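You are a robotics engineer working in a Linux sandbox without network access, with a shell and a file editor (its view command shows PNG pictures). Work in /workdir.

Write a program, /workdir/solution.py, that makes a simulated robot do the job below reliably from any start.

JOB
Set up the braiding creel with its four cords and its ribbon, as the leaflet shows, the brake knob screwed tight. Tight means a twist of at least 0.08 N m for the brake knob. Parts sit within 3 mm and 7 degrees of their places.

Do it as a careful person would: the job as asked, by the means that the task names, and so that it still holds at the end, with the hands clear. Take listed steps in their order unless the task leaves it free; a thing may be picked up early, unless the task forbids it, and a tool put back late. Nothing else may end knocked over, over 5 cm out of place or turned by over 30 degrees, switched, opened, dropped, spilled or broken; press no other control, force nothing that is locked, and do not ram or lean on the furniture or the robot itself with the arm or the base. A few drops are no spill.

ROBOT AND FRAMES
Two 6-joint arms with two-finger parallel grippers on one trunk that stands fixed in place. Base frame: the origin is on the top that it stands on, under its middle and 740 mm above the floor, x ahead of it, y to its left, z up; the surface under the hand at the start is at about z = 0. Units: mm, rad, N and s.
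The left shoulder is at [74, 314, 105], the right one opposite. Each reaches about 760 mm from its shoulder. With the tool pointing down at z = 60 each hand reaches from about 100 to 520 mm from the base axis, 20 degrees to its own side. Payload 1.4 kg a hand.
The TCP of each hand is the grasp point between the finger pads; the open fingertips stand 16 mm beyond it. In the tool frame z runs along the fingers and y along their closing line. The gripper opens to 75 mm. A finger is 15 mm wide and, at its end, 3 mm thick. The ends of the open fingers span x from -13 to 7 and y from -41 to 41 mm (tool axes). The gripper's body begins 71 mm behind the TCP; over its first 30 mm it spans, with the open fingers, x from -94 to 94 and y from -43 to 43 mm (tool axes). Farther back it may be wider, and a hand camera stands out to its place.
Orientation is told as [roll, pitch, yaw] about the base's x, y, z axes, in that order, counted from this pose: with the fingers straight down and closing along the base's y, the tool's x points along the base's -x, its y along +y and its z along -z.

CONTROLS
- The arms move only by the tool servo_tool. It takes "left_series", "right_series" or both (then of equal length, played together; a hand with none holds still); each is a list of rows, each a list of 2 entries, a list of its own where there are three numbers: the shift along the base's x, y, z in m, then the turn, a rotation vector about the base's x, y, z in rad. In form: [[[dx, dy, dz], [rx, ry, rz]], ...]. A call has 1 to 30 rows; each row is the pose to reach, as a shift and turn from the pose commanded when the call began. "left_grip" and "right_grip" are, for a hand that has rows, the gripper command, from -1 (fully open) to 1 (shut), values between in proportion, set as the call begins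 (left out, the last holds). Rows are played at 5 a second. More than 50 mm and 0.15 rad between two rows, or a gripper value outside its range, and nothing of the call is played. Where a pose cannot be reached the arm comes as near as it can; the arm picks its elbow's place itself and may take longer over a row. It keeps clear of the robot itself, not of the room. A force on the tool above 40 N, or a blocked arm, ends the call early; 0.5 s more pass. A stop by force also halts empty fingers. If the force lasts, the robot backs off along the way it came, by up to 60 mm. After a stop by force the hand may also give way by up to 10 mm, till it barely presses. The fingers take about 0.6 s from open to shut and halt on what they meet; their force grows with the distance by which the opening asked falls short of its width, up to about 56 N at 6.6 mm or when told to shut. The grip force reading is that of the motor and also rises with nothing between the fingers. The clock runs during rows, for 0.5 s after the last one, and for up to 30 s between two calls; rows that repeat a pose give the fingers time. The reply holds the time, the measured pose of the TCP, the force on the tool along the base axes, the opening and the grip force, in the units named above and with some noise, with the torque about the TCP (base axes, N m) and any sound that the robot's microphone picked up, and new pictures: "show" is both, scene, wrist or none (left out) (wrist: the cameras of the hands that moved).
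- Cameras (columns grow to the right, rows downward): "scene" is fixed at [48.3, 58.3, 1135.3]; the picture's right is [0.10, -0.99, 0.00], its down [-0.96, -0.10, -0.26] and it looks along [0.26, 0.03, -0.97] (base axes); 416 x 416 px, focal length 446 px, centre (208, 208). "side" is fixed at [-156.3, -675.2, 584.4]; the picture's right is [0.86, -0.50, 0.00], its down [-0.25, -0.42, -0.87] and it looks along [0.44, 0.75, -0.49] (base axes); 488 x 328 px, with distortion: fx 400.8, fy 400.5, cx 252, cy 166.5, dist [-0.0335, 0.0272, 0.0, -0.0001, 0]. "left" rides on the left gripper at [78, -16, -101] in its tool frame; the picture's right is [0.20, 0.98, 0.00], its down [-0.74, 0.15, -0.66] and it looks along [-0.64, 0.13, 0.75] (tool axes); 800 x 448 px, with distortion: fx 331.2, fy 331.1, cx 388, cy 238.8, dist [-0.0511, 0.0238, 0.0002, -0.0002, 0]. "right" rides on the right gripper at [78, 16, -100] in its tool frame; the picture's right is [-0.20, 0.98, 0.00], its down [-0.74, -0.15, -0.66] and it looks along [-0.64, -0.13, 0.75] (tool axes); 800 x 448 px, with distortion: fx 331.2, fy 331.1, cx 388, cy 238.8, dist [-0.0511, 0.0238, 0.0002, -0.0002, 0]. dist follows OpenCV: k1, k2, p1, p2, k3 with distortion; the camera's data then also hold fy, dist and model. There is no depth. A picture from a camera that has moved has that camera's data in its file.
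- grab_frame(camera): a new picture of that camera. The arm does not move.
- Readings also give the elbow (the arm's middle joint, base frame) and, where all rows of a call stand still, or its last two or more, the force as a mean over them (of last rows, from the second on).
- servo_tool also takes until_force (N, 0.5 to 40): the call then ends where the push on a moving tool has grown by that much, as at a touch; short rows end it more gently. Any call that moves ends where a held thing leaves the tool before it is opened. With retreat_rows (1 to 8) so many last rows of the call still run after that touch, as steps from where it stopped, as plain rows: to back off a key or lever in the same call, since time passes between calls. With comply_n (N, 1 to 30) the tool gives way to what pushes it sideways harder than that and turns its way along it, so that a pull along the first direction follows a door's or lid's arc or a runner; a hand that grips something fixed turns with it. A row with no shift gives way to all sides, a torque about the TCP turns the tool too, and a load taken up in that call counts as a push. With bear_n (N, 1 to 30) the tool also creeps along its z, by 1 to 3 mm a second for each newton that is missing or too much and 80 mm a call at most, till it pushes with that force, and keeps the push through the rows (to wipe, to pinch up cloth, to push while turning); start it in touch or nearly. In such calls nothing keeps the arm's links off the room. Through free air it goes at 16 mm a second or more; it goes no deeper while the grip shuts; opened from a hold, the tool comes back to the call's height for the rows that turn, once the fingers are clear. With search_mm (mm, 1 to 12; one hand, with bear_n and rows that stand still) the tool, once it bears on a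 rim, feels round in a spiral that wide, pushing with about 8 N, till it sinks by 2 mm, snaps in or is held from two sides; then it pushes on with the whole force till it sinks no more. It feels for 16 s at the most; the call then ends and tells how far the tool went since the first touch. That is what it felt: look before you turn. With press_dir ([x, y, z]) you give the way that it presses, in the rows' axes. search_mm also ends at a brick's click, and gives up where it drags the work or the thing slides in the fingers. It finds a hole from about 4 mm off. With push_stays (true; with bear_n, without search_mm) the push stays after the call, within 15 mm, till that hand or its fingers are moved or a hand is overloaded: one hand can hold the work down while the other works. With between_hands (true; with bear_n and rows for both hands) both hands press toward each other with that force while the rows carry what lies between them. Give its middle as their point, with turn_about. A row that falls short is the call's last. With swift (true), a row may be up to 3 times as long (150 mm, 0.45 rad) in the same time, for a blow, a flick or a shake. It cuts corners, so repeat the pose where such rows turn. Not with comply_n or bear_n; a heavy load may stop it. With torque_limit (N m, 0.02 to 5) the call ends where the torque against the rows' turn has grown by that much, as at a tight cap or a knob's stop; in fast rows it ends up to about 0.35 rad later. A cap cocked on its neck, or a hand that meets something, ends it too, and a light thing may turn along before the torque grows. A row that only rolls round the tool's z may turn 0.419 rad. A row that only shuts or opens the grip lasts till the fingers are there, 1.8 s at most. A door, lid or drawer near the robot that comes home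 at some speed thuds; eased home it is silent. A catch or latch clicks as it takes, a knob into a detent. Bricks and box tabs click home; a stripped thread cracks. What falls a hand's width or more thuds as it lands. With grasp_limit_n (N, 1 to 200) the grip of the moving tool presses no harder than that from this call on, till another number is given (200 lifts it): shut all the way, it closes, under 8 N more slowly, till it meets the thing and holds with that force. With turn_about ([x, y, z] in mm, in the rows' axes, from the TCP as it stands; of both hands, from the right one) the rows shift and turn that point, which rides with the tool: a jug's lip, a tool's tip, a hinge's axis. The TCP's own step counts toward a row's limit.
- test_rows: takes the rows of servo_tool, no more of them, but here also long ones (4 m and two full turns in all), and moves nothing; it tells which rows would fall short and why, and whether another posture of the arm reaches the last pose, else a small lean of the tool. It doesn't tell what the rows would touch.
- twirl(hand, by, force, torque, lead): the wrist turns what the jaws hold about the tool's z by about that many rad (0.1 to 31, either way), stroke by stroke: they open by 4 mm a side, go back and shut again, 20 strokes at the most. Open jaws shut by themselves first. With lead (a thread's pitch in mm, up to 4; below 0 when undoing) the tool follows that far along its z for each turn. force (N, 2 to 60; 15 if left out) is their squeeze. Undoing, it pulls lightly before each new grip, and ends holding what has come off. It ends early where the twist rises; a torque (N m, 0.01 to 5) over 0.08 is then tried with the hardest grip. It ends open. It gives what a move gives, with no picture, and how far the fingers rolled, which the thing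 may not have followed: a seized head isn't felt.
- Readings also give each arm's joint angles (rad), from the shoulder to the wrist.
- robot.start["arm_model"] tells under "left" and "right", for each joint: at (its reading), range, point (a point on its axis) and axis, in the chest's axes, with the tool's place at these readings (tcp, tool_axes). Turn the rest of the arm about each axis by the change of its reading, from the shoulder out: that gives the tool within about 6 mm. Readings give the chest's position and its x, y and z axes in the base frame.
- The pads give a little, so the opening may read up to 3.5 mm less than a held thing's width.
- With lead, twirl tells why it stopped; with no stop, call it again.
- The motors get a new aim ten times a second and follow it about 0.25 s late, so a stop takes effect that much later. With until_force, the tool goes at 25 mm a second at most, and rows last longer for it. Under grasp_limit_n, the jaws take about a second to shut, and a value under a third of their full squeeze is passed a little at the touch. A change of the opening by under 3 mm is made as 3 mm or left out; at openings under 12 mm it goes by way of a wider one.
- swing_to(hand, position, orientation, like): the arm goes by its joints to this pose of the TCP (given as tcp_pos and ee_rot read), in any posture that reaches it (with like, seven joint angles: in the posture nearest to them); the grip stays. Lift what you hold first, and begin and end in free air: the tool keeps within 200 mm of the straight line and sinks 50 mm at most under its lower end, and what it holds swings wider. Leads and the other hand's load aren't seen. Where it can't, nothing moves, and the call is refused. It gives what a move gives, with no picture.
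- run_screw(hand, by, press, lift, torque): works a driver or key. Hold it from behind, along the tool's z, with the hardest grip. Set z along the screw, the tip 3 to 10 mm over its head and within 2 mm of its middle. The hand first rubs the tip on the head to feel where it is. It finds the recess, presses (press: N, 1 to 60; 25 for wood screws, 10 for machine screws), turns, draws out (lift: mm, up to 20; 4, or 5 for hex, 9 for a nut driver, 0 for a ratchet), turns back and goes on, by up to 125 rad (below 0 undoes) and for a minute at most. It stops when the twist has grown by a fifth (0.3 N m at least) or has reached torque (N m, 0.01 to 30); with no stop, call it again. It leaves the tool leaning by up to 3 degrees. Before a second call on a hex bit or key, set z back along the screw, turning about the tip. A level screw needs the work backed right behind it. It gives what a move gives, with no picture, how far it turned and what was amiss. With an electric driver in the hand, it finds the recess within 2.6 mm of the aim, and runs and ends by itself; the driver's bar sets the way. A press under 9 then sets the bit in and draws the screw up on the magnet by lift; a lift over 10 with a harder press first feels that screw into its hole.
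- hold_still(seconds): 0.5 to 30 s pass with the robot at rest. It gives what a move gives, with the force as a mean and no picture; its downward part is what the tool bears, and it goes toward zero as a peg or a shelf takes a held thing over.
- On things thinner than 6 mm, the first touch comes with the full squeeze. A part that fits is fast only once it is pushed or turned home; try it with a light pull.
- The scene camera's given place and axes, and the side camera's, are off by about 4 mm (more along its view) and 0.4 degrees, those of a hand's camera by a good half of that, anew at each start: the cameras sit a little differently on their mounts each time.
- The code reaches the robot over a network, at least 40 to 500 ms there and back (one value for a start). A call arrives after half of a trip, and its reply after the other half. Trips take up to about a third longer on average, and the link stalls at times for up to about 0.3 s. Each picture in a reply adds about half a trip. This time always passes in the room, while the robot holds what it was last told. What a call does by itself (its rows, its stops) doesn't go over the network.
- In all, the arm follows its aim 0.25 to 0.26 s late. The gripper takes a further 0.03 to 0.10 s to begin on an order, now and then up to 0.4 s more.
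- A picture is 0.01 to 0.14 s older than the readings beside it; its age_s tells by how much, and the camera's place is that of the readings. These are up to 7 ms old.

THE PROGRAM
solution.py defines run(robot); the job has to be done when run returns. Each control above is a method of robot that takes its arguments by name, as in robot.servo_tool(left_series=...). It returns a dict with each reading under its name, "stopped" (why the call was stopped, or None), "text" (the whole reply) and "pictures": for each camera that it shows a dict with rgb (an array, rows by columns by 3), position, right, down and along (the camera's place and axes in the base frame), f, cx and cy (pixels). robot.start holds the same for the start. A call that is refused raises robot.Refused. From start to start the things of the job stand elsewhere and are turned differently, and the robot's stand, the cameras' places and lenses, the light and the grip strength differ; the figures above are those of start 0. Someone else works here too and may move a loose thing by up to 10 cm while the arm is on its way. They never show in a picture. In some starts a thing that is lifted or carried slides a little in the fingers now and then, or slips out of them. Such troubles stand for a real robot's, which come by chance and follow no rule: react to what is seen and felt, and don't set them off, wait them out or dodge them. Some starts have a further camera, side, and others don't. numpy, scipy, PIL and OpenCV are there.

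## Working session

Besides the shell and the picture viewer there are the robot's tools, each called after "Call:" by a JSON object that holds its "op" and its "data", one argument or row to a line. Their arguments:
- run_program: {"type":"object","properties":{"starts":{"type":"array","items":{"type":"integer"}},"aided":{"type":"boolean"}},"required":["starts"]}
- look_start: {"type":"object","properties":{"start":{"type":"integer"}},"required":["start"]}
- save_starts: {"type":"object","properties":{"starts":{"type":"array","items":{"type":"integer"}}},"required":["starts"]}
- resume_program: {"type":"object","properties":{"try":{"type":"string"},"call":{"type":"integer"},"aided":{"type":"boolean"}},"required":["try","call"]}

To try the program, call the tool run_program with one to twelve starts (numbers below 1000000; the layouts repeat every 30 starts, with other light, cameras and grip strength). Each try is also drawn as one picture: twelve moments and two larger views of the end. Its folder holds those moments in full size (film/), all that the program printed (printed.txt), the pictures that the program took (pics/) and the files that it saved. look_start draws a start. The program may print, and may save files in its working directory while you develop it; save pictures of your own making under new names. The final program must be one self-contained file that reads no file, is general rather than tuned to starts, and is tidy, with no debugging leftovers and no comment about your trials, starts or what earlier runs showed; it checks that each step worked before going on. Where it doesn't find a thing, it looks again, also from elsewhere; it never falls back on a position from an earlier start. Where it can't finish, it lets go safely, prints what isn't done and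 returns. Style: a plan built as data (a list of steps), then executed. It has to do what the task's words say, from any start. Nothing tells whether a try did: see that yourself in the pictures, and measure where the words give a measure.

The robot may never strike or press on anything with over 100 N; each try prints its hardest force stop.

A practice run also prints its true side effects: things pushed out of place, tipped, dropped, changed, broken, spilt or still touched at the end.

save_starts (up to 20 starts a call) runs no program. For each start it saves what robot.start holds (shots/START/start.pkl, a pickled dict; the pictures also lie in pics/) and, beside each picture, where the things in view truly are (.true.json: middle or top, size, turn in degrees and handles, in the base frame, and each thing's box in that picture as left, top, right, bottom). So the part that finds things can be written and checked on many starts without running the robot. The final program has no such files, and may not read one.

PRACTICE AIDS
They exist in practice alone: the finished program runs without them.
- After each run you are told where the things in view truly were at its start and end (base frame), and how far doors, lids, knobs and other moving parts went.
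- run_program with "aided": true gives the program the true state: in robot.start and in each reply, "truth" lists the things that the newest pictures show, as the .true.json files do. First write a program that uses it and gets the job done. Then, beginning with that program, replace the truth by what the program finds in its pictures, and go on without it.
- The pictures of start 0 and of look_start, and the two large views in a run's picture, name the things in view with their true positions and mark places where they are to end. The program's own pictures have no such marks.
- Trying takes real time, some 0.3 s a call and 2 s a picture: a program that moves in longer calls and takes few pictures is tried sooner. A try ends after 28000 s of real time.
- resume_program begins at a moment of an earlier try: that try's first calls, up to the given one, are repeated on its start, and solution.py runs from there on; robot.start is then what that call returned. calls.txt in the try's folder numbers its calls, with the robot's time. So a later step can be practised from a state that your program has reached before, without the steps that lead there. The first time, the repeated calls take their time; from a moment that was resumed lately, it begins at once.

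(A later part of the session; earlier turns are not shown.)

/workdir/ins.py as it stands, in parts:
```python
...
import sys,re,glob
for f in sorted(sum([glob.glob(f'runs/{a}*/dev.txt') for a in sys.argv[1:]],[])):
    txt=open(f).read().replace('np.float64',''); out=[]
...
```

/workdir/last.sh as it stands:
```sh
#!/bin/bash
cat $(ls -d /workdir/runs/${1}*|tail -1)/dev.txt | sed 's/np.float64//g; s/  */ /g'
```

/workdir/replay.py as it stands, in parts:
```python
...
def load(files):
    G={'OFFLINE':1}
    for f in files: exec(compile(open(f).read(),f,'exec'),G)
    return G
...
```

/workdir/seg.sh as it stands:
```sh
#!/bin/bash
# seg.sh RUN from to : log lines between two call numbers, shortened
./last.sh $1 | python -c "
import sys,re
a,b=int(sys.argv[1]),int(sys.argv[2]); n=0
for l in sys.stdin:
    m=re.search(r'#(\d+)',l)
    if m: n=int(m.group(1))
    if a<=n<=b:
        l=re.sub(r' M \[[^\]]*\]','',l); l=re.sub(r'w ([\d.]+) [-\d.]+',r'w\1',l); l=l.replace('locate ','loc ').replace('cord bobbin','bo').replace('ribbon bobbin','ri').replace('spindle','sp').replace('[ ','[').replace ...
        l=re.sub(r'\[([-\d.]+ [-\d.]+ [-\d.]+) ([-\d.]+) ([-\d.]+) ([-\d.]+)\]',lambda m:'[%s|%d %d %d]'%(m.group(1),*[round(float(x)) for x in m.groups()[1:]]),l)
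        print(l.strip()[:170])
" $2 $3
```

```bash
cd /workdir; tar czf bak/src_030.tgz src xc.py; for r in 82 67 69 80; do echo "#### $r"; ./last.sh 030_start$r | grep -E "^===" | cut -c1-125 | sed 's/; the commanded.*//'; done
```

```text
#### 82
===== survey #45 62s leaflet [186. -47. -1.]
===== #45 ribbon bobbin R t0 p56 r18/38 c3.9 [ 12 -498 10]>[ -65 -205 9] 5s
===== #62 ribbon bobbin L t8 p56 r7/5 c0.3 [ -66 -206 9]>[ 0 15 73] seat 0s
=== entered #84 ribbon bobbin calls 9 inject [-2.5 0.4 -0. ]
===== #90 brake disc R t0 p38 r-1/11 c3.8 [ -75 -400 10]>[ -65 -205 9] 5s
===== #106 brake disc L t8 p38 r7/5 c0.6 [ -65 -207 9]>[ 0 15 91] seat 1s
=== entered #125 brake disc calls 9 inject [-2.6 0.5 -0. ]
===== #130 brake knob R t16 p32 r-2/-3 c3.4 [ 139 -383 9]>[ -5 -160 9] 1s
===== #146 brake knob L t8 p32 r-2/5 c0.5 [ -7 -161 9]>[ 0 15 102] seat 0s
=== entered #170 brake knob calls 9 inject [0. 0. 0.]
===== TROUBLE #233 the left arm was stopped: stopped in row 21 (left hand): the torque grew by the amount asked; the commande
===== #237 brake knob L t8 p32 r6/6 c1.1 [ 0 15 102]>[ 0 15 102] seat 0s
===== TROUBLE #246 the left arm was stopped: stopped in row 3 (left hand): the torque grew by the amount asked
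===== #250 spindle L t16 p10 r4/4 c0.2 [ 93 332 9]>[112 -12 17] seat 2s
=== entered #268 spindle calls 10 inject [-3.2 0.1 -0. ]
===== #273 spindle L t8 p10 r-5/-1 c0.1 [ -67 -121 9]>[66 40 17] seat 2s
=== entered #289 spindle calls 9 inject [-2.1 1.1 0. ]
===== #294 spindle L t16 p10 r9/6 c0.2 [ 70 -102 9]>[-66 40 17] seat 1s
=== entered #318 spindle calls 16 inject [ 2.5 -1.2 -0. ]
===== #323 spindle L t110 p10 r-5/-105 c10.6 [147 191 15]>[ -44 -148 24] 9s
===== #340 spindle L t-68 p10 r91/-53 c4.9 [ -42 -149 24]>[-112 -12 17] seat 13s
=== entered #368 spindle calls 18 inject [-2.6 -0.3 0. ]
===== TROUBLE #372 the left arm was stopped: stopped in row 2 (left hand): the force on the tool passed its limit at 40 N (th
===== survey #479 107s leaflet [188. -48. -1.]
===== TROUBLE #479 no ribbon bobbin is to be seen
===== survey #614 110s leaflet [187. -48. -1.]
===== TROUBLE #614 no ribbon bobbin is to be seen
===== survey #718 94s leaflet [188. -48. -2.]
===== TROUBLE #718 no ribbon bobbin is to be seen
===== survey #812 92s leaflet [187. -48. -2.]
===== TROUBLE #812 no ribbon bobbin is to be seen
#### 67
===== survey #39 47s leaflet [178. -60. -0.]
===== #39 ribbon bobbin R t0 p56 r15/3 c3.6 [ -73 -476 9]>[ -65 -205 9] 5s
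===== #55 ribbon bobbin L t8 p56 r12/-6 c0.3 [ -64 -206 9]>[ 0 15 73] seat 0s
=== entered #89 ribbon bobbin calls 22 inject [ 2.6 -1.5 0. ]
===== #95 brake disc R t0 p38 r32/24 c3.8 [ 83 -431 9]>[ -5 -205 9] 3s
===== #113 brake disc L t8 p38 r6/-6 c0.5 [ -7 -205 9]>[ 0 15 91] seat 1s
=== entered #132 brake disc calls 9 inject [ 1.8 -2.1 -0. ]
===== #137 brake knob R t0 p32 r4/-20 c2.7 [ -65 -388 9]>[ -65 -160 9] 1s
===== #153 brake knob L t8 p32 r-6/8 c0.1 [ -63 -162 9]>[ 0 15 102] seat 0s
=== entered #172 brake knob calls 9 inject [0. 0. 0.]
===== TROUBLE #222 the left arm was stopped: stopped in row 21 (left hand): the torque grew by the amount asked; the commande
===== #226 brake knob L t8 p32 r8/8 c0.2 [ 0 15 102]>[ 0 15 102] seat 0s
===== TROUBLE #236 the left arm was stopped: stopped in row 3 (left hand): the torque grew by the amount asked
===== #240 spindle L t16 p10 r-4/6 c0.2 [106 333 9]>[112 -12 17] seat 2s
=== entered #259 spindle calls 9 inject [ 2.9 -1.6 0. ]
===== #264 spindle L t8 p10 r-5/0 c0.0 [ 55 105 9]>[66 40 17] seat 1s
=== entered #281 spindle calls 9 inject [ 1.9 -1.7 -0. ]
===== #286 spindle L t8 p10 r-6/-6 c0.0 [ 37 -110 9]>[-66 40 17] seat 1s
=== entered #302 spindle calls 9 inject [-2. 2.4 0. ]
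===== #307 spindle L t-98 p10 r-106/-7 c8.8 [ 54 238 24]>[ -53 -181 24] 11s
===== #323 spindle L t-68 p10 r-6/-52 c4.1 [ -54 -181 24]>[-112 -12 17] seat 6s
===== TROUBLE #401 the spindle does not go in
=== entered #401 spindle calls 69 inject [1.6 1.2 0. ]
#### 69
===== survey #39 51s leaflet [183. -53. -0.]
===== #39 ribbon bobbin L t32 p56 r14/-2 c1.3 [ -95 -337 9]>[ 0 15 73] seat 2s
===== TROUBLE #118 the ribbon bobbin does not go in
=== entered #118 ribbon bobbin calls 68 inject [-2.8 1.4 -0. ]
===== survey #163 48s leaflet [183. -52. -0.]
===== #163 ribbon bobbin L t32 p56 r25/-2 c1.5 [ -93 -338 9]>[ 0 15 73] seat 2s
=== entered #180 ribbon bobbin calls 9 inject [ 3.2 -1.4 0. ]
===== #186 brake disc R t8 p38 r1/7 c3.6 [ 127 -308 9]>[ -5 -160 9] 3s
===== #204 brake disc L t8 p38 r2/-2 c0.7 [ -5 -160 9]>[ 0 15 91] seat 1s
=== entered #227 brake disc calls 9 inject [ 2.7 -0.7 -0. ]
===== #232 brake knob R t0 p32 r19/-2 c3.6 [ 56 -447 9]>[ -65 -160 9] 1s
===== TROUBLE #245 the right arm was stopped: stopped in row 23 (right hand): the held thing left the tool
===== TROUBLE #247 the brake knob has left the fingers
===== survey #293 51s leaflet [183. -52. -0.]
===== #293 spindle L t8 p10 r4/4 c0.0 [ 31 104 9]>[-65 235 9] 1s
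===== TROUBLE #310 no way to bring a brake knob to its place
===== survey #356 48s leaflet [183. -52. -0.]
===== TROUBLE #356 no way to bring a brake knob to its place
===== survey #400 47s leaflet [183. -52. -0.]
===== TROUBLE #400 no way to bring a brake knob to its place
#### 80
===== survey #39 48s leaflet [178. -60. -0.]
===== #39 ribbon bobbin R t32 p56 r36/-5 c1.6 [ 15 -450 9]>[ 0 15 73] seat 1s
=== entered #105 ribbon bobbin calls 57 inject [-1.6 -2.5 -0. ]
===== #111 brake disc R t0 p38 r1/-4 c3.4 [ -46 -313 9]>[ -65 -205 9] 3s
===== #129 brake disc L t8 p38 r2/2 c0.6 [ -66 -207 9]>[ 0 15 91] seat 1s
=== entered #151 brake disc calls 9 inject [ 1.8 -0.6 0. ]
===== #156 brake knob R t8 p32 r-3/2 c2.9 [ 89 -472 9]>[ -65 -160 9] 0s
===== TROUBLE #159 the brake knob is not where it was
===== survey #195 40s leaflet [178. -60. -0.]
===== #195 brake knob R t8 p32 r8/2 c2.8 [ 102 -400 9]>[ -65 -160 9] 0s
===== #211 brake knob L t8 p32 r-1/2 c0.0 [ -65 -162 9]>[ 0 15 102] seat 0s
=== entered #234 brake knob calls 9 inject [0. 0. 0.]
===== TROUBLE #294 the left arm was stopped: stopped in row 19 (left hand): the torque grew by the amount asked; the commande
===== #298 brake knob L t8 p32 r2/2 c0.1 [ 0 15 102]>[ 0 15 102] seat 0s
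===== TROUBLE #306 the left arm was stopped: stopped in row 3 (left hand): the torque grew by the amount asked
===== #310 spindle L t16 p10 r2/-3 c0.2 [ 15 -98 9]>[112 -12 17] seat 2s
=== entered #333 spindle calls 14 inject [ 2.8 -1.6 -0. ]
===== #338 spindle L t8 p10 r-7/-6 c0.0 [ 97 271 9]>[66 40 17] seat 1s
=== entered #358 spindle calls 9 inject [ 1.5 -1.6 -0. ]
===== #363 spindle L t16 p10 r-3/5 c0.2 [155 257 9]>[-66 40 17] seat 1s
=== entered #403 spindle calls 31 inject [-2.6 0.6 -0. ]
===== #408 spindle L t110 p10 r10/-98 c12.7 [149 156 15]>[ -44 -103 24] 11s
===== #424 spindle L t-68 p10 r98/-51 c4.9 [ -42 -107 24]>[-112 -12 17] seat 11s
===== TROUBLE #503 the spindle does not go in
=== entered #503 spindle calls 69 inject [ 2.1 0.9 -0. ]
===== TROUBLE #510 the spindle did not stay where it was put
```

```bash
cd /workdir; ./seg.sh 030_start82 350 378 | grep -v "^loc" | cut -c1-150; cat tt.py | head -20; python tt.py 030_start82 356 380 base spindle 2>&1 | tail -22 | cut -c1-220
```

```text
look l #350 [-0.2 -0.1 0.3|-1 0 -1] 418/470 held 18/27 [-41.6 -149.6 23.7]err [0.2 0.5 -0.4] tilt 97/97
regard [-42. -150.3 24.1] err [-0.3 0.2 0.] tilt 97/97
look l #354 [-0.8 -2.9 -2.2|-2 -6 2] 517/611 held 21/27 [-112.6 -12.4 44.6]err [0.2 0.1 0.6] tilt 1/1
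regard [-112.5 -12.6 45.4] err [-0.2 -0.1 1.4] tilt 1/1
#355 miss [-1.4 -0.5 0.7|12 -1 -4] F [-1.0 -1.3 -0.9] w8.6 [-113.3 -11.7 42.7]
#356 miss [-0.8 0.9 1.1|9 2 -5] F [-0.2 -0.3 -0.1] w8.6 [-112.9 -10.5 40.2]
look l #357 [-0.4 -1.2 -0.2|0 -2 -3] 517/607 held 8/27 [-112.7 -11.9 40.]err [-2.7 -0.3 1.] tilt 1/1
regard [-110.3 -10.9 40.1] err [-0.2 0.6 1.1] tilt 1/1
#358 miss [-0.3 0.2 0.5|-2 -4 0] F [0.0 0.2 0.1] w8.6 [-112. -11.9 37.5]
#359 miss [-0.3 0.7 -0.6|9 0 -3] F [-0.1 -0.4 0.2] w8.6 [-112.3 -10.7 34.4]
#360 miss [0.2 0.9 9.2|22 -16 -12] F [-2.4 0.2 5.7] w8.6 [-110.7 -9.7 33.4]
#361 slide [0.5 0.2 0.9|27 -17 -18] F [-1.4 -0.7 3.0] w8.6 [-110.1 -9.1 33.1]
#362 slide [1.2 -0.2 0.7|42 -20 -18] F [-1.2 1.8 4.1] w8.6 [-110.9 -9.7 33.1]
#363 slide [0.7 0.7 0.5|52 -10 -19] F [-3.1 1.6 4.6] w8.6 [-110.8 -9.4 32.9]
#364 slide [-0.6 -0.3 0.3|48 -18 -28] F [-3.4 -1.6 4.2] w8.6 [-109.2 -8.9 32.7]
#365 slide [0.8 -0.1 0.5|27 -22 -24] F [-1.7 -2.2 3.8] w8.6 [-109.3 -8.6 32.8]
#366 slide [1.1 1.3 -4.9|15 -12 -6] F [1.5 1.5 2.0] w8.6 [-112.6 -10.1 27.2]
#367 slide [0.7 2.5 -4.9|29 -2 -8] F [-2.0 2.3 1.3] w8.6 [-111.7 -9.9 27.2]
#368 slide [-1.4 0.8 -6.4|25 7 -12] F [-5.4 -2.2 1.5] w8.6 [-110.8 -9.1 25.7]
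=== entered #368 sp calls 18 inject [-2.6 -0.3 0.]
#369 miss [-0.2 0.1 1.5|-1 -5 -4] F [-3.1 -1.4 2.0] w8.6 [-111.8 -12. 21.2]
#370 miss [0.3 -0.1 5.3|7 -3 -9] F [-4.9 -2.9 4.5] w8.6 [-111.5 -11.7 20.8]
#371 grip F [0.6 0.5 0.4] w25.5 [-110.6 -11.6 16.5]
#372 servo_tool: stops so far: 1 the hardest at 40 N | stopped in row 2 (left hand): the force on the tool passed its limit at 40 N (the readings are 
===== TROUBLE #372 the left arm was stopped: stopped in row 2 (left hand): the force on the tool passed its limit at 40 N (the readings are from after
#373 swing_to: stops so far: 1 the hardest at 40 N None
#374 servo_tool: stops so far: 1 the hardest at 40 N None
#374 grip F [-0.3 -0.3 0.3] w25.5
#375 servo_tool: heard: thud | stops so far: 1 the hardest at 40 N None
#376 servo_tool: stops so far: 1 the hardest at 40 N None
#377 servo_tool: stops so far: 1 the hardest at 40 N None
#378 servo_tool: stops so far: 1 the hardest at 40 N None
import pickle,sys,glob
L=pickle.load(open(sorted(glob.glob('/workdir/runs/'+sys.argv[1]+'*'))[-1]+'/log.pkl','rb'))
a,b=int(sys.argv[2]),int(sys.argv[3]); names=sys.argv[4].split(',')
B=[t for t in L[0][2]['truth'] if t['name']=='creel base'][0]['centre']
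for i in range(a,b+1):
    r=L[i][2]
    if isinstance(r,dict) and r.get('truth') and r.get('pictures'):
        print(i,r['time'],'; '.join('%s %s t%s y%s'%(t['name'].split()[-1][:4],[round(t['centre'][0]-B[0],1),round(t['centre'][1]-B[1],1),t['centre'][2]],t.get('tilt'),t['yaw']) for t in r['truth'] if any(n in t['name'] for n in names)))
357 887.4 base [0.0, 0.0, 61.0] t0 y0.0
379 932.1 base [-18.0, 7.0, 61.0] t0 y4.0
```

```bash
cd /workdir; python - <<'E'
import pickle,numpy as np
L=pickle.load(open('runs/030_start82/log.pkl','rb'))
for i in range(369,377):
    n,kw,r=L[i]; s=kw.get('left_series'); print(i,n,None if not s else (len(s),np.round(np.array(s[-1][0])*1000,1),np.round(s[-1][1],3)),r['time'],r['left_tcp_pos'],r['left_ee_rot'],r['left_contact_force'],r['left_moment'],r['left_joint angles'])
for i in (357,379):
    for t in L[i][2]['truth']:
        print(i,t['name'],t['centre'],t.get('tilt'))
E
ls runs/030_start82/pics | grep -E "^3[5-8]"
```

```text
369 servo_tool (4, array([ -4.1,   5.7, -12.6]), array([-0.003,  0.023,  0.025])) 905.7 [275.0, 134.8, 98.0] [-0.038, 1.218, -2.716] [-3.1, -1.4, 2.0] [-0.02, 0.18, -0.03] [1.321, 0.333, 0.0, 2.251, 1.086, 2.73, -1.018]
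370 servo_tool (3, array([ 0.2, -0.5, -4.3]), array([ 0.011,  0.005, -0.004])) 907.0 [275.4, 134.6, 97.6] [-0.061, 1.22, -2.742] [-4.9, -2.9, 4.5] [-0.07, 0.16, 0.04] [1.321, 0.335, 0.0, 2.255, 1.08, 2.733, -1.026]
371 servo_tool (5, array([0., 0., 0.]), array([0., 0., 0.])) 909.0 [276.2, 134.7, 93.2] [-0.058, 1.22, -2.735] [0.6, 0.5, 0.4] [0.03, -0.02, -0.02] [1.316, 0.351, 0.0, 2.257, 1.059, 2.733, -1.028]
372 servo_tool (6, array([ 3.4, -5.1, 48.5]), array([-0.004, -0.018, -0.017])) 910.0 [279.3, 131.1, 101.5] [-0.022, 1.255, -2.721] [-0.7, 0.2, 0.3] [0.03, 0.06, 0.0] [1.312, 0.344, 0.0, 2.251, 1.065, 2.777, -1.031]
373 swing_to None 911.0 [279.7, 130.9, 102.6] [-0.023, 1.26, -2.723] [-0.6, 0.0, -0.9] [0.0, 0.02, -0.01] [1.312, 0.344, 0.0, 2.251, 1.066, 2.782, -1.03]
374 servo_tool (5, array([0., 0., 0.]), array([0., 0., 0.])) 912.8 [279.4, 130.8, 102.6] [-0.024, 1.26, -2.725] [-0.3, -0.3, 0.3] [0.0, 0.01, -0.01] [1.312, 0.344, 0.0, 2.251, 1.066, 2.782, -1.03]
375 servo_tool (8, array([ 1.4,  0.2, 56.4]), array([ 0.001, -0.003, -0.002])) 915.2 [280.5, 132.5, 152.0] [-0.056, 1.259, -2.761] [-0.2, -0.2, -0.9] [-0.04, 0.02, 0.01] [1.307, 0.201, 0.0, 2.187, 1.255, 2.784, -1.061]
376 servo_tool (30, array([-47.1, 285.6,  16.7]), array([-1.121, -0.498,  1.698])) 922.0 [234.1, 418.4, 172.9] [0.541, 0.279, -0.391] [0.1, 0.1, 0.2] [0.04, 0.0, -0.02] [-0.038, -0.211, 0.0, 1.988, 1.365, 2.173, -0.506]
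357 creel base [390.0, 160.0, 61.0] 0
357 creel spindle [502.0, 148.0, 59.0] 0
357 cord bobbin [572.0, 460.0, 29.0] 13
357 creel spindle [323.0, 200.0, 59.0] 0
357 cord bobbin [423.0, 533.0, 34.0] 0
357 creel spindle [280.0, 148.0, 81.0] 1
357 cord bobbin [357.0, 462.0, 34.0] 0
357 creel spindle [456.0, 200.0, 59.0] 0
357 cord bobbin [345.0, 300.0, 34.0] 0
357 ribbon bobbin [391.0, 175.0, 82.0] 0
357 brake disc [390.0, 175.0, 97.0] 0
357 guide comb [460.0, -175.0, 36.0] 0
357 brake knob [390.0, 175.0, 113.0] 0
357 blue work board [390.0, 100.0, 13.0] 0
357 leaflet [672.0, 111.0, 133.0] 0
357 purple work board [550.0, 165.0, -182.0] 0
379 creel base [372.0, 167.0, 61.0] 0
379 creel spindle [351.0, 49.0, 19.0] 97
379 cord bobbin [572.0, 460.0, 29.0] 13
379 creel spindle [303.0, 202.0, 59.0] 0
379 cord bobbin [423.0, 533.0, 34.0] 0
379 creel spindle [261.0, 146.0, 59.0] 0
379 cord bobbin [357.0, 462.0, 34.0] 0
379 creel spindle [441.0, 206.0, 66.0] 11
379 cord bobbin [345.0, 300.0, 34.0] 0
379 ribbon bobbin [371.0, 181.0, 82.0] 0
379 brake disc [370.0, 181.0, 97.0] 0
379 guide comb [460.0, -175.0, 36.0] 0
379 brake knob [371.0, 181.0, 113.0] 0
379 blue work board [390.0, 100.0, 13.0] 0
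379 napkin [325.0, 663.0, 19.0] None
351_left.json
351_left.png
367_left.json
367_left.png
369_left.json
369_left.png
373_left.json
373_left.png
376_left.json
376_left.png
380_left.json
380_left.png
385_left.json
385_left.png
388_left.json
388_left.png
```

```bash
cd /workdir; ./last.sh 025_start31 | grep -E "=====" | cut -c1-110 | tail -14; python tt.py 025_start31 330 420 base,spindle 2>&1 | cut -c1-250 | awk '{k=$0; sub(/^[0-9]+ [0-9.]+ /,"",k); if(k!=p) print; p=k}' | tail -12
```

```text
===== #692 cord bobbin L t8 p44 r1/-6 c0.0 [-68 38 34]>[-66 40 43] seat 1s
===== TROUBLE #714 the cord bobbin does not sit in its place
===== survey #754 42s leaflet [187. -81. -0.]
===== #754 cord bobbin L t8 p44 r-1/-6 c0.0 [-70 41 34]>[-66 40 43] seat 1s
===== TROUBLE #777 the cord bobbin does not sit in its place
===== survey #817 39s leaflet [186. -81. -0.]
===== #817 cord bobbin L t8 p44 r3/-6 c0.0 [-70 41 34]>[-66 40 43] seat 1s
===== TROUBLE #840 the cord bobbin does not sit in its place
===== survey #880 39s leaflet [186. -81. -0.]
===== #880 cord bobbin L t8 p44 r-5/-6 c0.0 [-70 41 34]>[-66 40 43] seat 1s
===== TROUBLE #902 the cord bobbin does not sit in its place
===== survey #946 40s leaflet [186. -81. -0.]
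===== #946 cord bobbin L t8 p44 r3/-6 c0.0 [-62 39 33]>[-66 40 43] seat 1s
===== TROUBLE #975 the cord bobbin does not sit in its place
332 877.0 base [0.0, 1.0, 61.0] t0 y0.0; spin [112.0, -11.0, 59.0] t0 y-119.0; spin [66.0, 41.0, 59.0] t0 y-79.0; spin [-112.0, -12.0, 59.0] t0 y88.0; spin [-66.0, 40.0, 59.0] t0 y135.0
343 896.6 base [2.0, 4.0, 61.0] t0 y0.0; spin [113.0, -9.0, 59.0] t0 y-126.0; spin [63.0, 58.0, 61.0] t2 y-78.0; spin [-110.0, -8.0, 59.0] t0 y88.0; spin [-64.0, 44.0, 59.0] t0 y132.0
345 904.2 base [1.0, 5.0, 61.0] t0 y-1.0; spin [113.0, -9.0, 59.0] t0 y-127.0; spin [61.0, 82.0, 34.0] t59 y-30.0; spin [-121.0, 16.0, 61.0] t7 y73.0; spin [-74.0, 206.0, 19.0] t97 y-85.0
350 911.2 base [1.0, 8.0, 61.0] t0 y-1.0; spin [113.0, -7.0, 59.0] t0 y-121.0; spin [61.0, 83.0, 35.0] t58 y-32.0; spin [286.0, 225.0, 10.0] t97 y-47.0; spin [-74.0, 206.0, 19.0] t97 y-85.0
354 917.7 base [1.0, 8.0, 61.0] t0 y-1.0; spin [113.0, -7.0, 59.0] t0 y-121.0; spin [61.0, 83.0, 34.0] t58 y-32.0; spin [286.0, 225.0, 10.0] t97 y-47.0; spin [-74.0, 206.0, 19.0] t97 y-85.0
368 947.3 base [1.0, 8.0, 61.0] t0 y-1.0; spin [113.0, -7.0, 59.0] t0 y-122.0; spin [42.0, 91.0, 30.0] t67 y-51.0; spin [286.0, 225.0, 10.0] t97 y-47.0; spin [-74.0, 206.0, 19.0] t97 y-85.0
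Traceback (most recent call last):
  File "/workdir/tt.py", line 8, in <module>
    print(i,r['time'],'; '.join('%s %s t%s y%s'%(t['name'].split()[-1][:4],[round(t['centre'][0]-B[0],1),round(t['centre'][1]-B[1],1),t['centre'][2]],t.get('tilt'),t['yaw']) for t in r['truth'] if any(n in t['name'] for n in names)))
            ~^^^^^^^^
KeyError: 'time'
```

```bash
cd /workdir; cat > moved.py <<'E'
# moved.py PREFIX : things that changed place between two pictures while not the carried one
import pickle,sys,glob,numpy as np,os
for d in sorted(glob.glob('/workdir/runs/'+sys.argv[1]+'*')):
    if not os.path.exists(d+'/log.pkl'): continue
    txt=open(d+'/dev.txt').read(); print(os.path.basename(d),[l[13:70].replace('  ',' ') for l in txt.split('\n') if 'not where' in l])
E
python moved.py 02[4-8]; python moved.py 030; cat runs/030_start82/calls.txt | sed -n '368,378p' | cut -c1-200
```

```text
024_start0 []
025_start31 [' #35 the ribbon bobbin is not where it was']
025_start32 []
026_start31 []
027_start31 []
028_start35 []
028_start37 [' #42 the ribbon bobbin is not where it was']
028_start39 []
028_start43 [' #370 the spindle is not where it was', ' #422 the spindle is not where it was', ' #473 the spindle is not where it was', ' #523 the spindle is not where it was']
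028_start47 []
028_start52 [' #57 the ribbon bobbin is not where it was', ' #606 the spindle is not where it was', ' #656 the spindle is not where it was']
030_start67 []
030_start69 []
030_start73 [' #181 the brake knob is not where it was']
030_start80 [' #159 the brake knob is not where it was']
030_start82 []
030_start93 [' #430 the cord bobbin is not where it was']
368 904.2 s servo_tool
369 905.7 s servo_tool
370 907.0 s servo_tool
371 909.0 s servo_tool
372 910.0 s servo_tool
373 911.0 s swing_to
374 912.8 s servo_tool
375 915.2 s servo_tool
376 922.0 s servo_tool
377 927.7 s servo_tool
378 931.1 s servo_tool
```

```bash
cd /workdir; ls; wc -l src/*; cat build.sh
```

```text
ba.py
ba2.py
bak
build.sh
cal.pkl
cal2.pkl
collect.py
collect2.py
dev.py
devtail.py
e1.py
e10.py
e2.py
e3.py
e4.py
e5.py
e6.py
e7.py
e8.py
e9.py
g.pkl
ins.py
last.sh
mk9.py
mkstate.py
montage.py
moved.py
pics
plot.py
replay.py
runs
seg.sh
shots
show.py
solution.py
src
start0
state.py
t1.py
t10.py
t11.py
t12.py
t13.py
t14.py
t15.py
t16.py
t17.py
t18.py
t19.py
t2.py
t20.py
t21.py
t22.py
t23.py
t24.py
t25.py
t26.py
t27.py
t28.py
t29.py
t3.py
t30.py
t31.py
t32.py
t33.py
t34.py
t35.py
t36.py
t37.py
t38.py
t39.py
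t4.py
t40.py
t5.py
t6.py
t7.py
t8.py
t9.py
tr.py
tt.py
v
vlib.py
xc.py
xinj.py
xlib.py
   91 src/a_head.py
  137 src/b_shapes.py
  146 src/c_models.py
  193 src/d_view.py
  204 src/e_search.py
  246 src/f_arm.py
  100 src/g_bench.py
  260 src/h_plan.py
  356 src/i_work.py
 1733 total
#!/bin/bash
# build.sh            -> final program;  build.sh dev [extra.py ...] -> with logging tail
cd /workdir
if [ -z "$1" ]; then cat src/*.py > solution.py; else shift; cat src/*.py "$@" devtail.py > solution.py; fi
python -c "compile(open('solution.py').read(),'s','exec')" && wc -l solution.py
```

```bash
cd /workdir; cat src/i_work.py
```

```text
# ---------------------------------------------------------------- handling parts

PARKED = (1.2, -0.4, 1.8, 0)
OUTLOOKS = {
    "left": [(0, -0.8, 2.05, 0), (0.4, -0.8, 2.05, -1), (0, -0.4, 1.8, 0.5), (-0.5, -0.1, 1.55, 0),
             (0.2, -0.1, 1.55, -0.7), (0.15, 0.2, 1.3, 0)],
    "right": [(-0.4, -0.4, 1.8, 0), (-0.5, -0.8, 2.05, 0.6), (-0.8, -0.8, 2.05, 0), (-0.8, -0.1, 1.55, 0),
              (-0.4, 0.2, 1.3, 0), (0, -0.3, 1.7, 0)]}
SQUEEZE, TWIST_SQUEEZE = 28, 22
THREAD_START, PITCH, STROKE, TIGHT = 110, 1.25, 1.7, 0.14
SPIRAL = [(1.2 + 0.18 * a) * np.array([np.cos(a), 0.65 * np.sin(a)]) for a in np.arange(42) * np.pi / 6]


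class Worker:
    def __init__(self, robot):
        self.robot, self.bench = robot, Bench(robot.start["pictures"]["scene"])
        self.arms = [Arm(robot, side, self.bench.stand) for side in ("left", "right")]
        self.carry, self.first_grasp, self.last_view, self.tried = None, None, None, set()

    # ---- getting about

    def swing(self, arm, q, width=None):
        for other in self.arms:
            if other is not arm and other.tool[2, 3] < 400 and abs(other.q[0] + PARKED[0]) > 0.1:
                self.park(other)
        arm.follow(plan_way(self.bench, arm, q, round(max(width or 0, arm.width))) or [q], width=width)

    def park(self, arm):
        q = arm.posture(*PARKED)
        if np.abs(q - arm.q).max() > 0.1:
            arm.follow(plan_way(self.bench, arm, q, round(arm.width)))

    def travel(self, arm, T, width=None):
        q = arm.solve(T, margin=0.02)
        if q is None:
            raise Trouble(f"the {arm.side} arm cannot reach there")
        self.swing(arm, q, width)

    def close_in(self, arm, goal, tolerance):
        """Corrects the tool's place until it is that near to the goal."""
        for _ in range(3):
            if np.linalg.norm(gap(arm.tool, goal)[:3] * (1, 1, 0.6)) > tolerance:
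                arm.go(goal)

    def rise(self, arm, height):
        if path := arm.reachable(arm.line(pose(height * way_up(arm.tool)) @ arm.tool, 8)):
            arm.follow(path, free=False)

    def wake(self):
        """Lifts both hands clear of the parts before anything is known about these."""
        for arm in self.arms:
            with suppress(Trouble):
                arm.follow([arm.q - 0.15 * np.eye(6)[1]], free=False)
        self.free_hands()

    # ---- finding the parts

    def peer(self, target, count):
        """Close views of a place."""
        views = []
        for arm, q in plan_vantages(self.bench, self.arms, self.last_view, target, count):
            self.swing(arm, q)
            views.append(self.bench.look(arm))
        return views

    def outlook(self):
        """Views of the whole table."""
        views = []
        for arm in self.arms:
            for posture in OUTLOOKS[arm.side]:
                self.swing(arm, arm.posture(*posture), 75)
                views.append(self.bench.look(arm))
            self.park(arm)
        self.last_view = copy(views[-1])
        views.append(self.bench.overview(self.robot.grab_frame(camera="scene")["pictures"]["scene"]))
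        return [view for view in views if view.placed]

    def strays(self, views):
        """The parts that were fitted but that these views do not show in their places."""
        marks = {part: sum(view.support([part], self.bench.bodies) for view in views)
                 for part in self.bench.parts if part.seat}
        return [part for part, (borne, count) in marks.items() if borne < 0.35 * count - 5]

    def survey(self, seats):
        """Finds all parts that are not in their places; a doubtful or fallen one is looked at from near."""
        bench, views = self.bench, self.outlook()
        bench.parts = [part for part in bench.parts if part.seat]
        strays = self.strays(views)
        bench.parts = [part for part in bench.parts if part not in strays]
        bench.find_leaflet(views[1::2])
        search = Search(views, bench.bodies)
        for first_pass, kind in product((True, False), KINDS):
            missing, doubts = kind.count - sum(part.kind is kind for part in bench.parts), 0
            likely = [seat.T for seat in bench.empty(seats) if seat.kind is kind and seat in self.tried]
            likely += [COMB_STORE] * (kind is COMB)
            for lead in search.leads(kind, missing + 7, likely=likely) if missing else []:
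                credit = search.credit(lead)
                plain = credit > 0.56 and lead.flat and lead.axis[2] > 0.99
                if not missing or credit < 0.28 or doubts > 3 or (first_pass and not plain):
                    continue
                if not plain:
                    near = Search(self.peer(lead.middle, 3), bench.bodies)
                    area = lead.middle[:2, None] + (-50, 50)
                    leads = near.leads(kind, 5, area, [lead.T] * lead.flat) if near.views else []
                    if not leads or near.credit(leads[0]) < 0.45:
                        doubts += 1
                        continue
                    lead = leads[0]
                bench.parts.append(lead)
                search.explain(lead)
                missing -= 1

    def inspect(self):
        """A last look at the whole creel."""
        if self.strays(self.peer(np.array([0, 0, 70.0]), 3)):
            raise Trouble("a part has left its place")

    # ---- taking and putting down

    def take(self, carry):
        """Shuts the fingers on the part."""
        arm, part, bench = carry.arm, carry.part, self.bench
        part.T, self.carry = carry.source, carry
        firm = firmness((5, 5, 1), (0.003, 0.003, 0.05)) if part.flat else firmness(2.5, 0.06)

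        def grasping(height=0.0):
            tool = part.T @ inverse(carry.grasp)
            return pose(height * way_up(tool)) @ tool

        def sight(blurs):
            view, guess = bench.look(arm), part.T
            part.T = carry.source
            if bench.locate(part, view, firm, blurs, [(part, guess)]) < 0.42 or apart(part.kind, part.T, guess) > 9:
                raise Trouble(f"the {part.kind.name} is not where it was")

        self.travel(arm, grasping(HOVER), carry.opening)
        sight(CLOSE)
        self.close_in(arm, grasping(HOVER), 2.5)
        arm.go(grasping(4), step=8)
        sight(CLOSE[2:])
        arm.go(grasping())
        self.close_in(arm, grasping(), 1.2)
        arm.grip(0, grasp_limit_n=SQUEEZE)
        if all(abs(arm.width - width + 1) > 4 for _, _, width in part.kind.pinches):
            raise Trouble(f"the fingers did not close on the {part.kind.name}")
        arm.held, carry.width = part, arm.width + 1
        arm.grasp = self.first_grasp = inverse(arm.tool) @ part.T
        self.regard(arm)
        self.first_grasp = arm.grasp

    def check_hold(self, arm):
        if abs(arm.width - self.carry.width + 1) > 4:
            raise Trouble(f"the {self.carry.part.kind.name} has left the fingers")

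    def regard(self, arm):
        """Looks at how the part lies in the fingers, in which it may slide."""
        view, part = self.bench.look(arm), arm.held
        self.check_hold(arm)
        guess, tool, stood = part.T, view.T @ inverse(arm.mount), self.carry.source[2, 2] > 0.999
        options = [(0.3, guess)]
        for doubt, firm in ((0, firmness((0.6, 0.6, 3), 0.004) if stood else firmness(2, 0.04)),
                            (0.12, firmness(4, 0.12))):
            part.T = tool @ self.first_grasp
            options.append((self.bench.locate(part, view, firm, guesses=[(part, guess)]) - doubt, part.T))
        part.T = max(options, key=lambda option: option[0])[1]
        if stood:       # its distance from the camera is vague, but it can only have slid downward
            level, ray = way_level(tool), unit(part.middle - view.p)
            off = level @ (apply(tool, PINCH) - apply(part.T @ inverse(self.first_grasp), PINCH))
            part.T = pose(ray * np.clip(off * (ray @ level) / ((ray @ level) ** 2 + 0.06), -4, 4)) @ part.T
        arm.grasp = inverse(tool) @ part.T

    @staticmethod
    def holding(arm, T, foot):
        """The tool pose that holds the part over T with its foot at that height."""
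        return raised(T, foot - T[2, 3]) @ inverse(arm.grasp)

    @staticmethod
    def foot(arm):
        return (arm.tool @ arm.grasp)[2, 3]

    def let_go(self, arm):
        part = arm.held
        arm.grip(self.carry.opening)
        arm.held = None
        self.rise(arm, HOVER)
        return part, self.bench.look(arm)

    def set_down(self, arm, T):
        self.rise(arm, 24)
        self.travel(arm, self.holding(arm, T, T[2, 3] + 20))
        self.regard(arm)
        arm.go(self.holding(arm, T, T[2, 3] - 2), step=4, free=False)
        arm.held.T, arm.held.flat = T, True
        part, view = self.let_go(arm)
        if self.bench.locate(part, view, RESTING) < 0.42:
            raise Trouble(f"the {part.kind.name} did not stay where it was put")

    # ---- fitting parts into their places

    def feel_about(self, arm, T, seat, depth):
        """Slides the part over the rim in a widening spiral; tells whether it has sunk in that far."""
        ways = np.array([way_level(arm.tool), cross(Z, way_level(arm.tool))])
        for arc in np.reshape(SPIRAL @ ways, (-1, 3, 3)):
            arm.trace([self.holding(arm, pose(off) @ T, seat.entry - 1) for off in arc], free=False, press=depth + 4)
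            if self.foot(arm) < seat.entry - depth:
                held = arm.tool @ arm.grasp
                arm.grasp = inverse(arm.tool) @ pose((*seat.at, held[2, 3]), held[:3, :3])
                return True
        return False

    def enter(self, arm, T, seat, depth):
        """Lowers the part that far into its seat."""
        self.tried.add(seat)
        self.rise(arm, 24)
        self.travel(arm, self.holding(arm, T, seat.entry + 14))
        for _ in range(3):
            self.regard(arm)
            arm.go(self.holding(arm, T, seat.entry + 9), step=4)
            arm.go(self.holding(arm, T, seat.entry + 6), step=4)
            self.regard(arm)
            for height in (4, 2):
                arm.go(self.holding(arm, T, seat.entry + height), step=4)
            arm.go(self.holding(arm, T, seat.entry - depth - 3), step=3, free=False)
            if self.foot(arm) < seat.entry - depth or self.feel_about(arm, T, seat, depth):
                return
            self.rise(arm, 14)
        raise Trouble(f"the {seat.kind.name} does not go in")

    def confirm(self, part, view, seat):
        """Checks by the picture that the part has come to rest in its seat."""
        for views in (lambda: [view], lambda: self.peer(seat.T[:3, 3], 2)):
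            part.T, seen = self.carry.goal, views()
            fit([(v, part) for v in seen], {part: firmness((1, 1, 3), 0.01)}, self.bench.bodies, CLOSE)
            if max(v.share(part, self.bench.bodies) for v in seen) > 0.42 and seat.holds(part):
                part.T, part.seat = self.carry.goal, seat
                return
        raise Trouble(f"the {part.kind.name} does not sit in its place")

    def insert(self, arm, T, seat):
        self.enter(arm, T, seat, 6)
        for foot in np.linspace(seat.entry - 9, seat.home - 1.5, int(np.ceil((seat.entry - seat.home) / 14)) + 1)[1:]:
            arm.go(self.holding(arm, T, foot), step=4, free=False)
            if self.foot(arm) > foot + 7:       # it binds in the fingers, and slides home by itself once let go
                arm.go(arm.tool, free=False)
                break
        arm.held.T = T
        self.confirm(*self.let_go(arm), seat)

    def sweep(self, arm, T, end, pitch=0.0, **options):
        """Turns the tool toward that angle about the knob, which stands at T; returns where it then stands."""
        start = gap(arm.tool, T @ inverse(arm.grasp))[5]
        angles = np.linspace(start, end, int(abs(end - start) / 0.125) + 2)[1:]
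        poses = [T @ pose(pitch * (a - start) / (2 * np.pi) * Z, turn(a * Z)) @ inverse(arm.grasp) for a in angles]
        arm.trace(poses, least=0.3, free=False, **options)
        return raised(T, pitch * (gap(arm.tool, T @ inverse(arm.grasp))[5] - start) / (2 * np.pi))

    def screw(self, arm, T, seat):
        """Turns the knob down its stud until it stops; it is tight when a fresh grip meets that stop at once."""
        knob, started = arm.held, seat.holds(arm.held)
        if not started:
            self.enter(arm, T, seat, seat.entry - THREAD_START - 1.6)
        knob.T, arm.held = knob.T if started else raised(T, THREAD_START - seat.home), None
        try:
            for stroke in range(18):
                knob.T = self.sweep(arm, knob.T, -STROKE, PITCH * (knob.p[2] > seat.home), torque_limit=TIGHT)
                arm.grip(self.carry.opening)
                if stroke % 3 == 0:
                    self.bench.look(arm)
                self.sweep(arm, knob.T, STROKE)
                arm.grip(0, grasp_limit_n=TWIST_SQUEEZE)
                self.check_hold(arm)
            raise Trouble("the knob does not get tight")
        except Stop as stop:
            if "torque" not in str(stop):
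                raise
        arm.grip(self.carry.opening)
        self.rise(arm, HOVER)
        arm.settle_aim()
        self.confirm(knob, self.bench.look(arm), seat)
        if stroke or not started:
            knob.seat = None

    def fill(self, seats):
        """Fills all these seats, by way of other places where one grasp will not do."""
        for _ in range(4 * len(seats) + 1):
            for seat, part in product(seats, self.bench.loose()):
                if seat.holds(part) and part.kind is not KNOB:
                    part.seat = seat
            if not self.bench.empty(seats):
                return
            if not self.bench.loose(seats[0].kind):
                raise Trouble(f"no {seats[0].kind.name} is to be seen")
            carry = plan_next(self.bench, self.arms, self.bench.empty(seats))
            self.bench.setbacks[carry.manner] += 1
            self.take(carry)
            if not carry.seat:
                self.set_down(carry.arm, carry.goal)
            elif carry.part.kind is KNOB:
                self.screw(carry.arm, carry.goal, carry.seat)
            else:
                self.insert(carry.arm, carry.goal, carry.seat)
            self.bench.setbacks[carry.manner] -= 1
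        raise Trouble("the parts do not get to their places")

    # ---- after trouble

    def put_back(self, arm):
        if arm.held:
            arm.grip(0)
            self.check_hold(arm)
            self.set_down(arm, self.carry.source)

    def back_off(self, arm):
        arm.held = None
        if self.carry and arm is self.carry.arm and arm.tool[2, 3] < CRUISE:
            arm.grip(max(self.carry.opening, arm.width))
            self.rise(arm, 50)

    def free_hands(self):
        """Puts back what is still held, opens the fingers and goes clear."""
        for step, arm in product((self.put_back, self.back_off, self.park), self.arms):
            with suppress(Trouble, self.robot.Refused):
                if arm.stopped:
                    arm.settle_aim()
                step(arm)


# ---------------------------------------------------------------- the job

ATTEMPTS = 12
PLAN = [
    ("the ribbon bobbin on the post", [Seat(RIBBON, POST, 113, 73)]),
    ("the brake disc on the post", [Seat(DISC, POST, 113, 91)]),
    ("the brake knob screwed tight", [Seat(KNOB, POST, 113, 102.3)]),
    ("the four spindles in their holes", [Seat(SPINDLE, at, PLATE_TOP, 17) for at in HOLES]),
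    ("the four cord bobbins on the spindles", [Seat(BOBBIN, at, 101, 43) for at in HOLES]),
    ("the comb in its slot", [Seat(COMB, SLOT, RAIL_TOP, 33)]),
]


def run(robot):
    worker = Worker(robot)
    worker.wake()
    for _ in range(ATTEMPTS):
        try:
            worker.survey([seat for _, seats in PLAN for seat in seats])
            for _, seats in PLAN:
                worker.fill(seats)
            worker.inspect()
            break
        except (Trouble, robot.Refused) as trouble:
            print(f"Looking again: {trouble}")
        finally:
            worker.free_hands()
    left = [name for name, seats in PLAN if worker.bench.empty(seats)]
    print("Not done: " + "; ".join(left) if left else "The creel is set up.")
```

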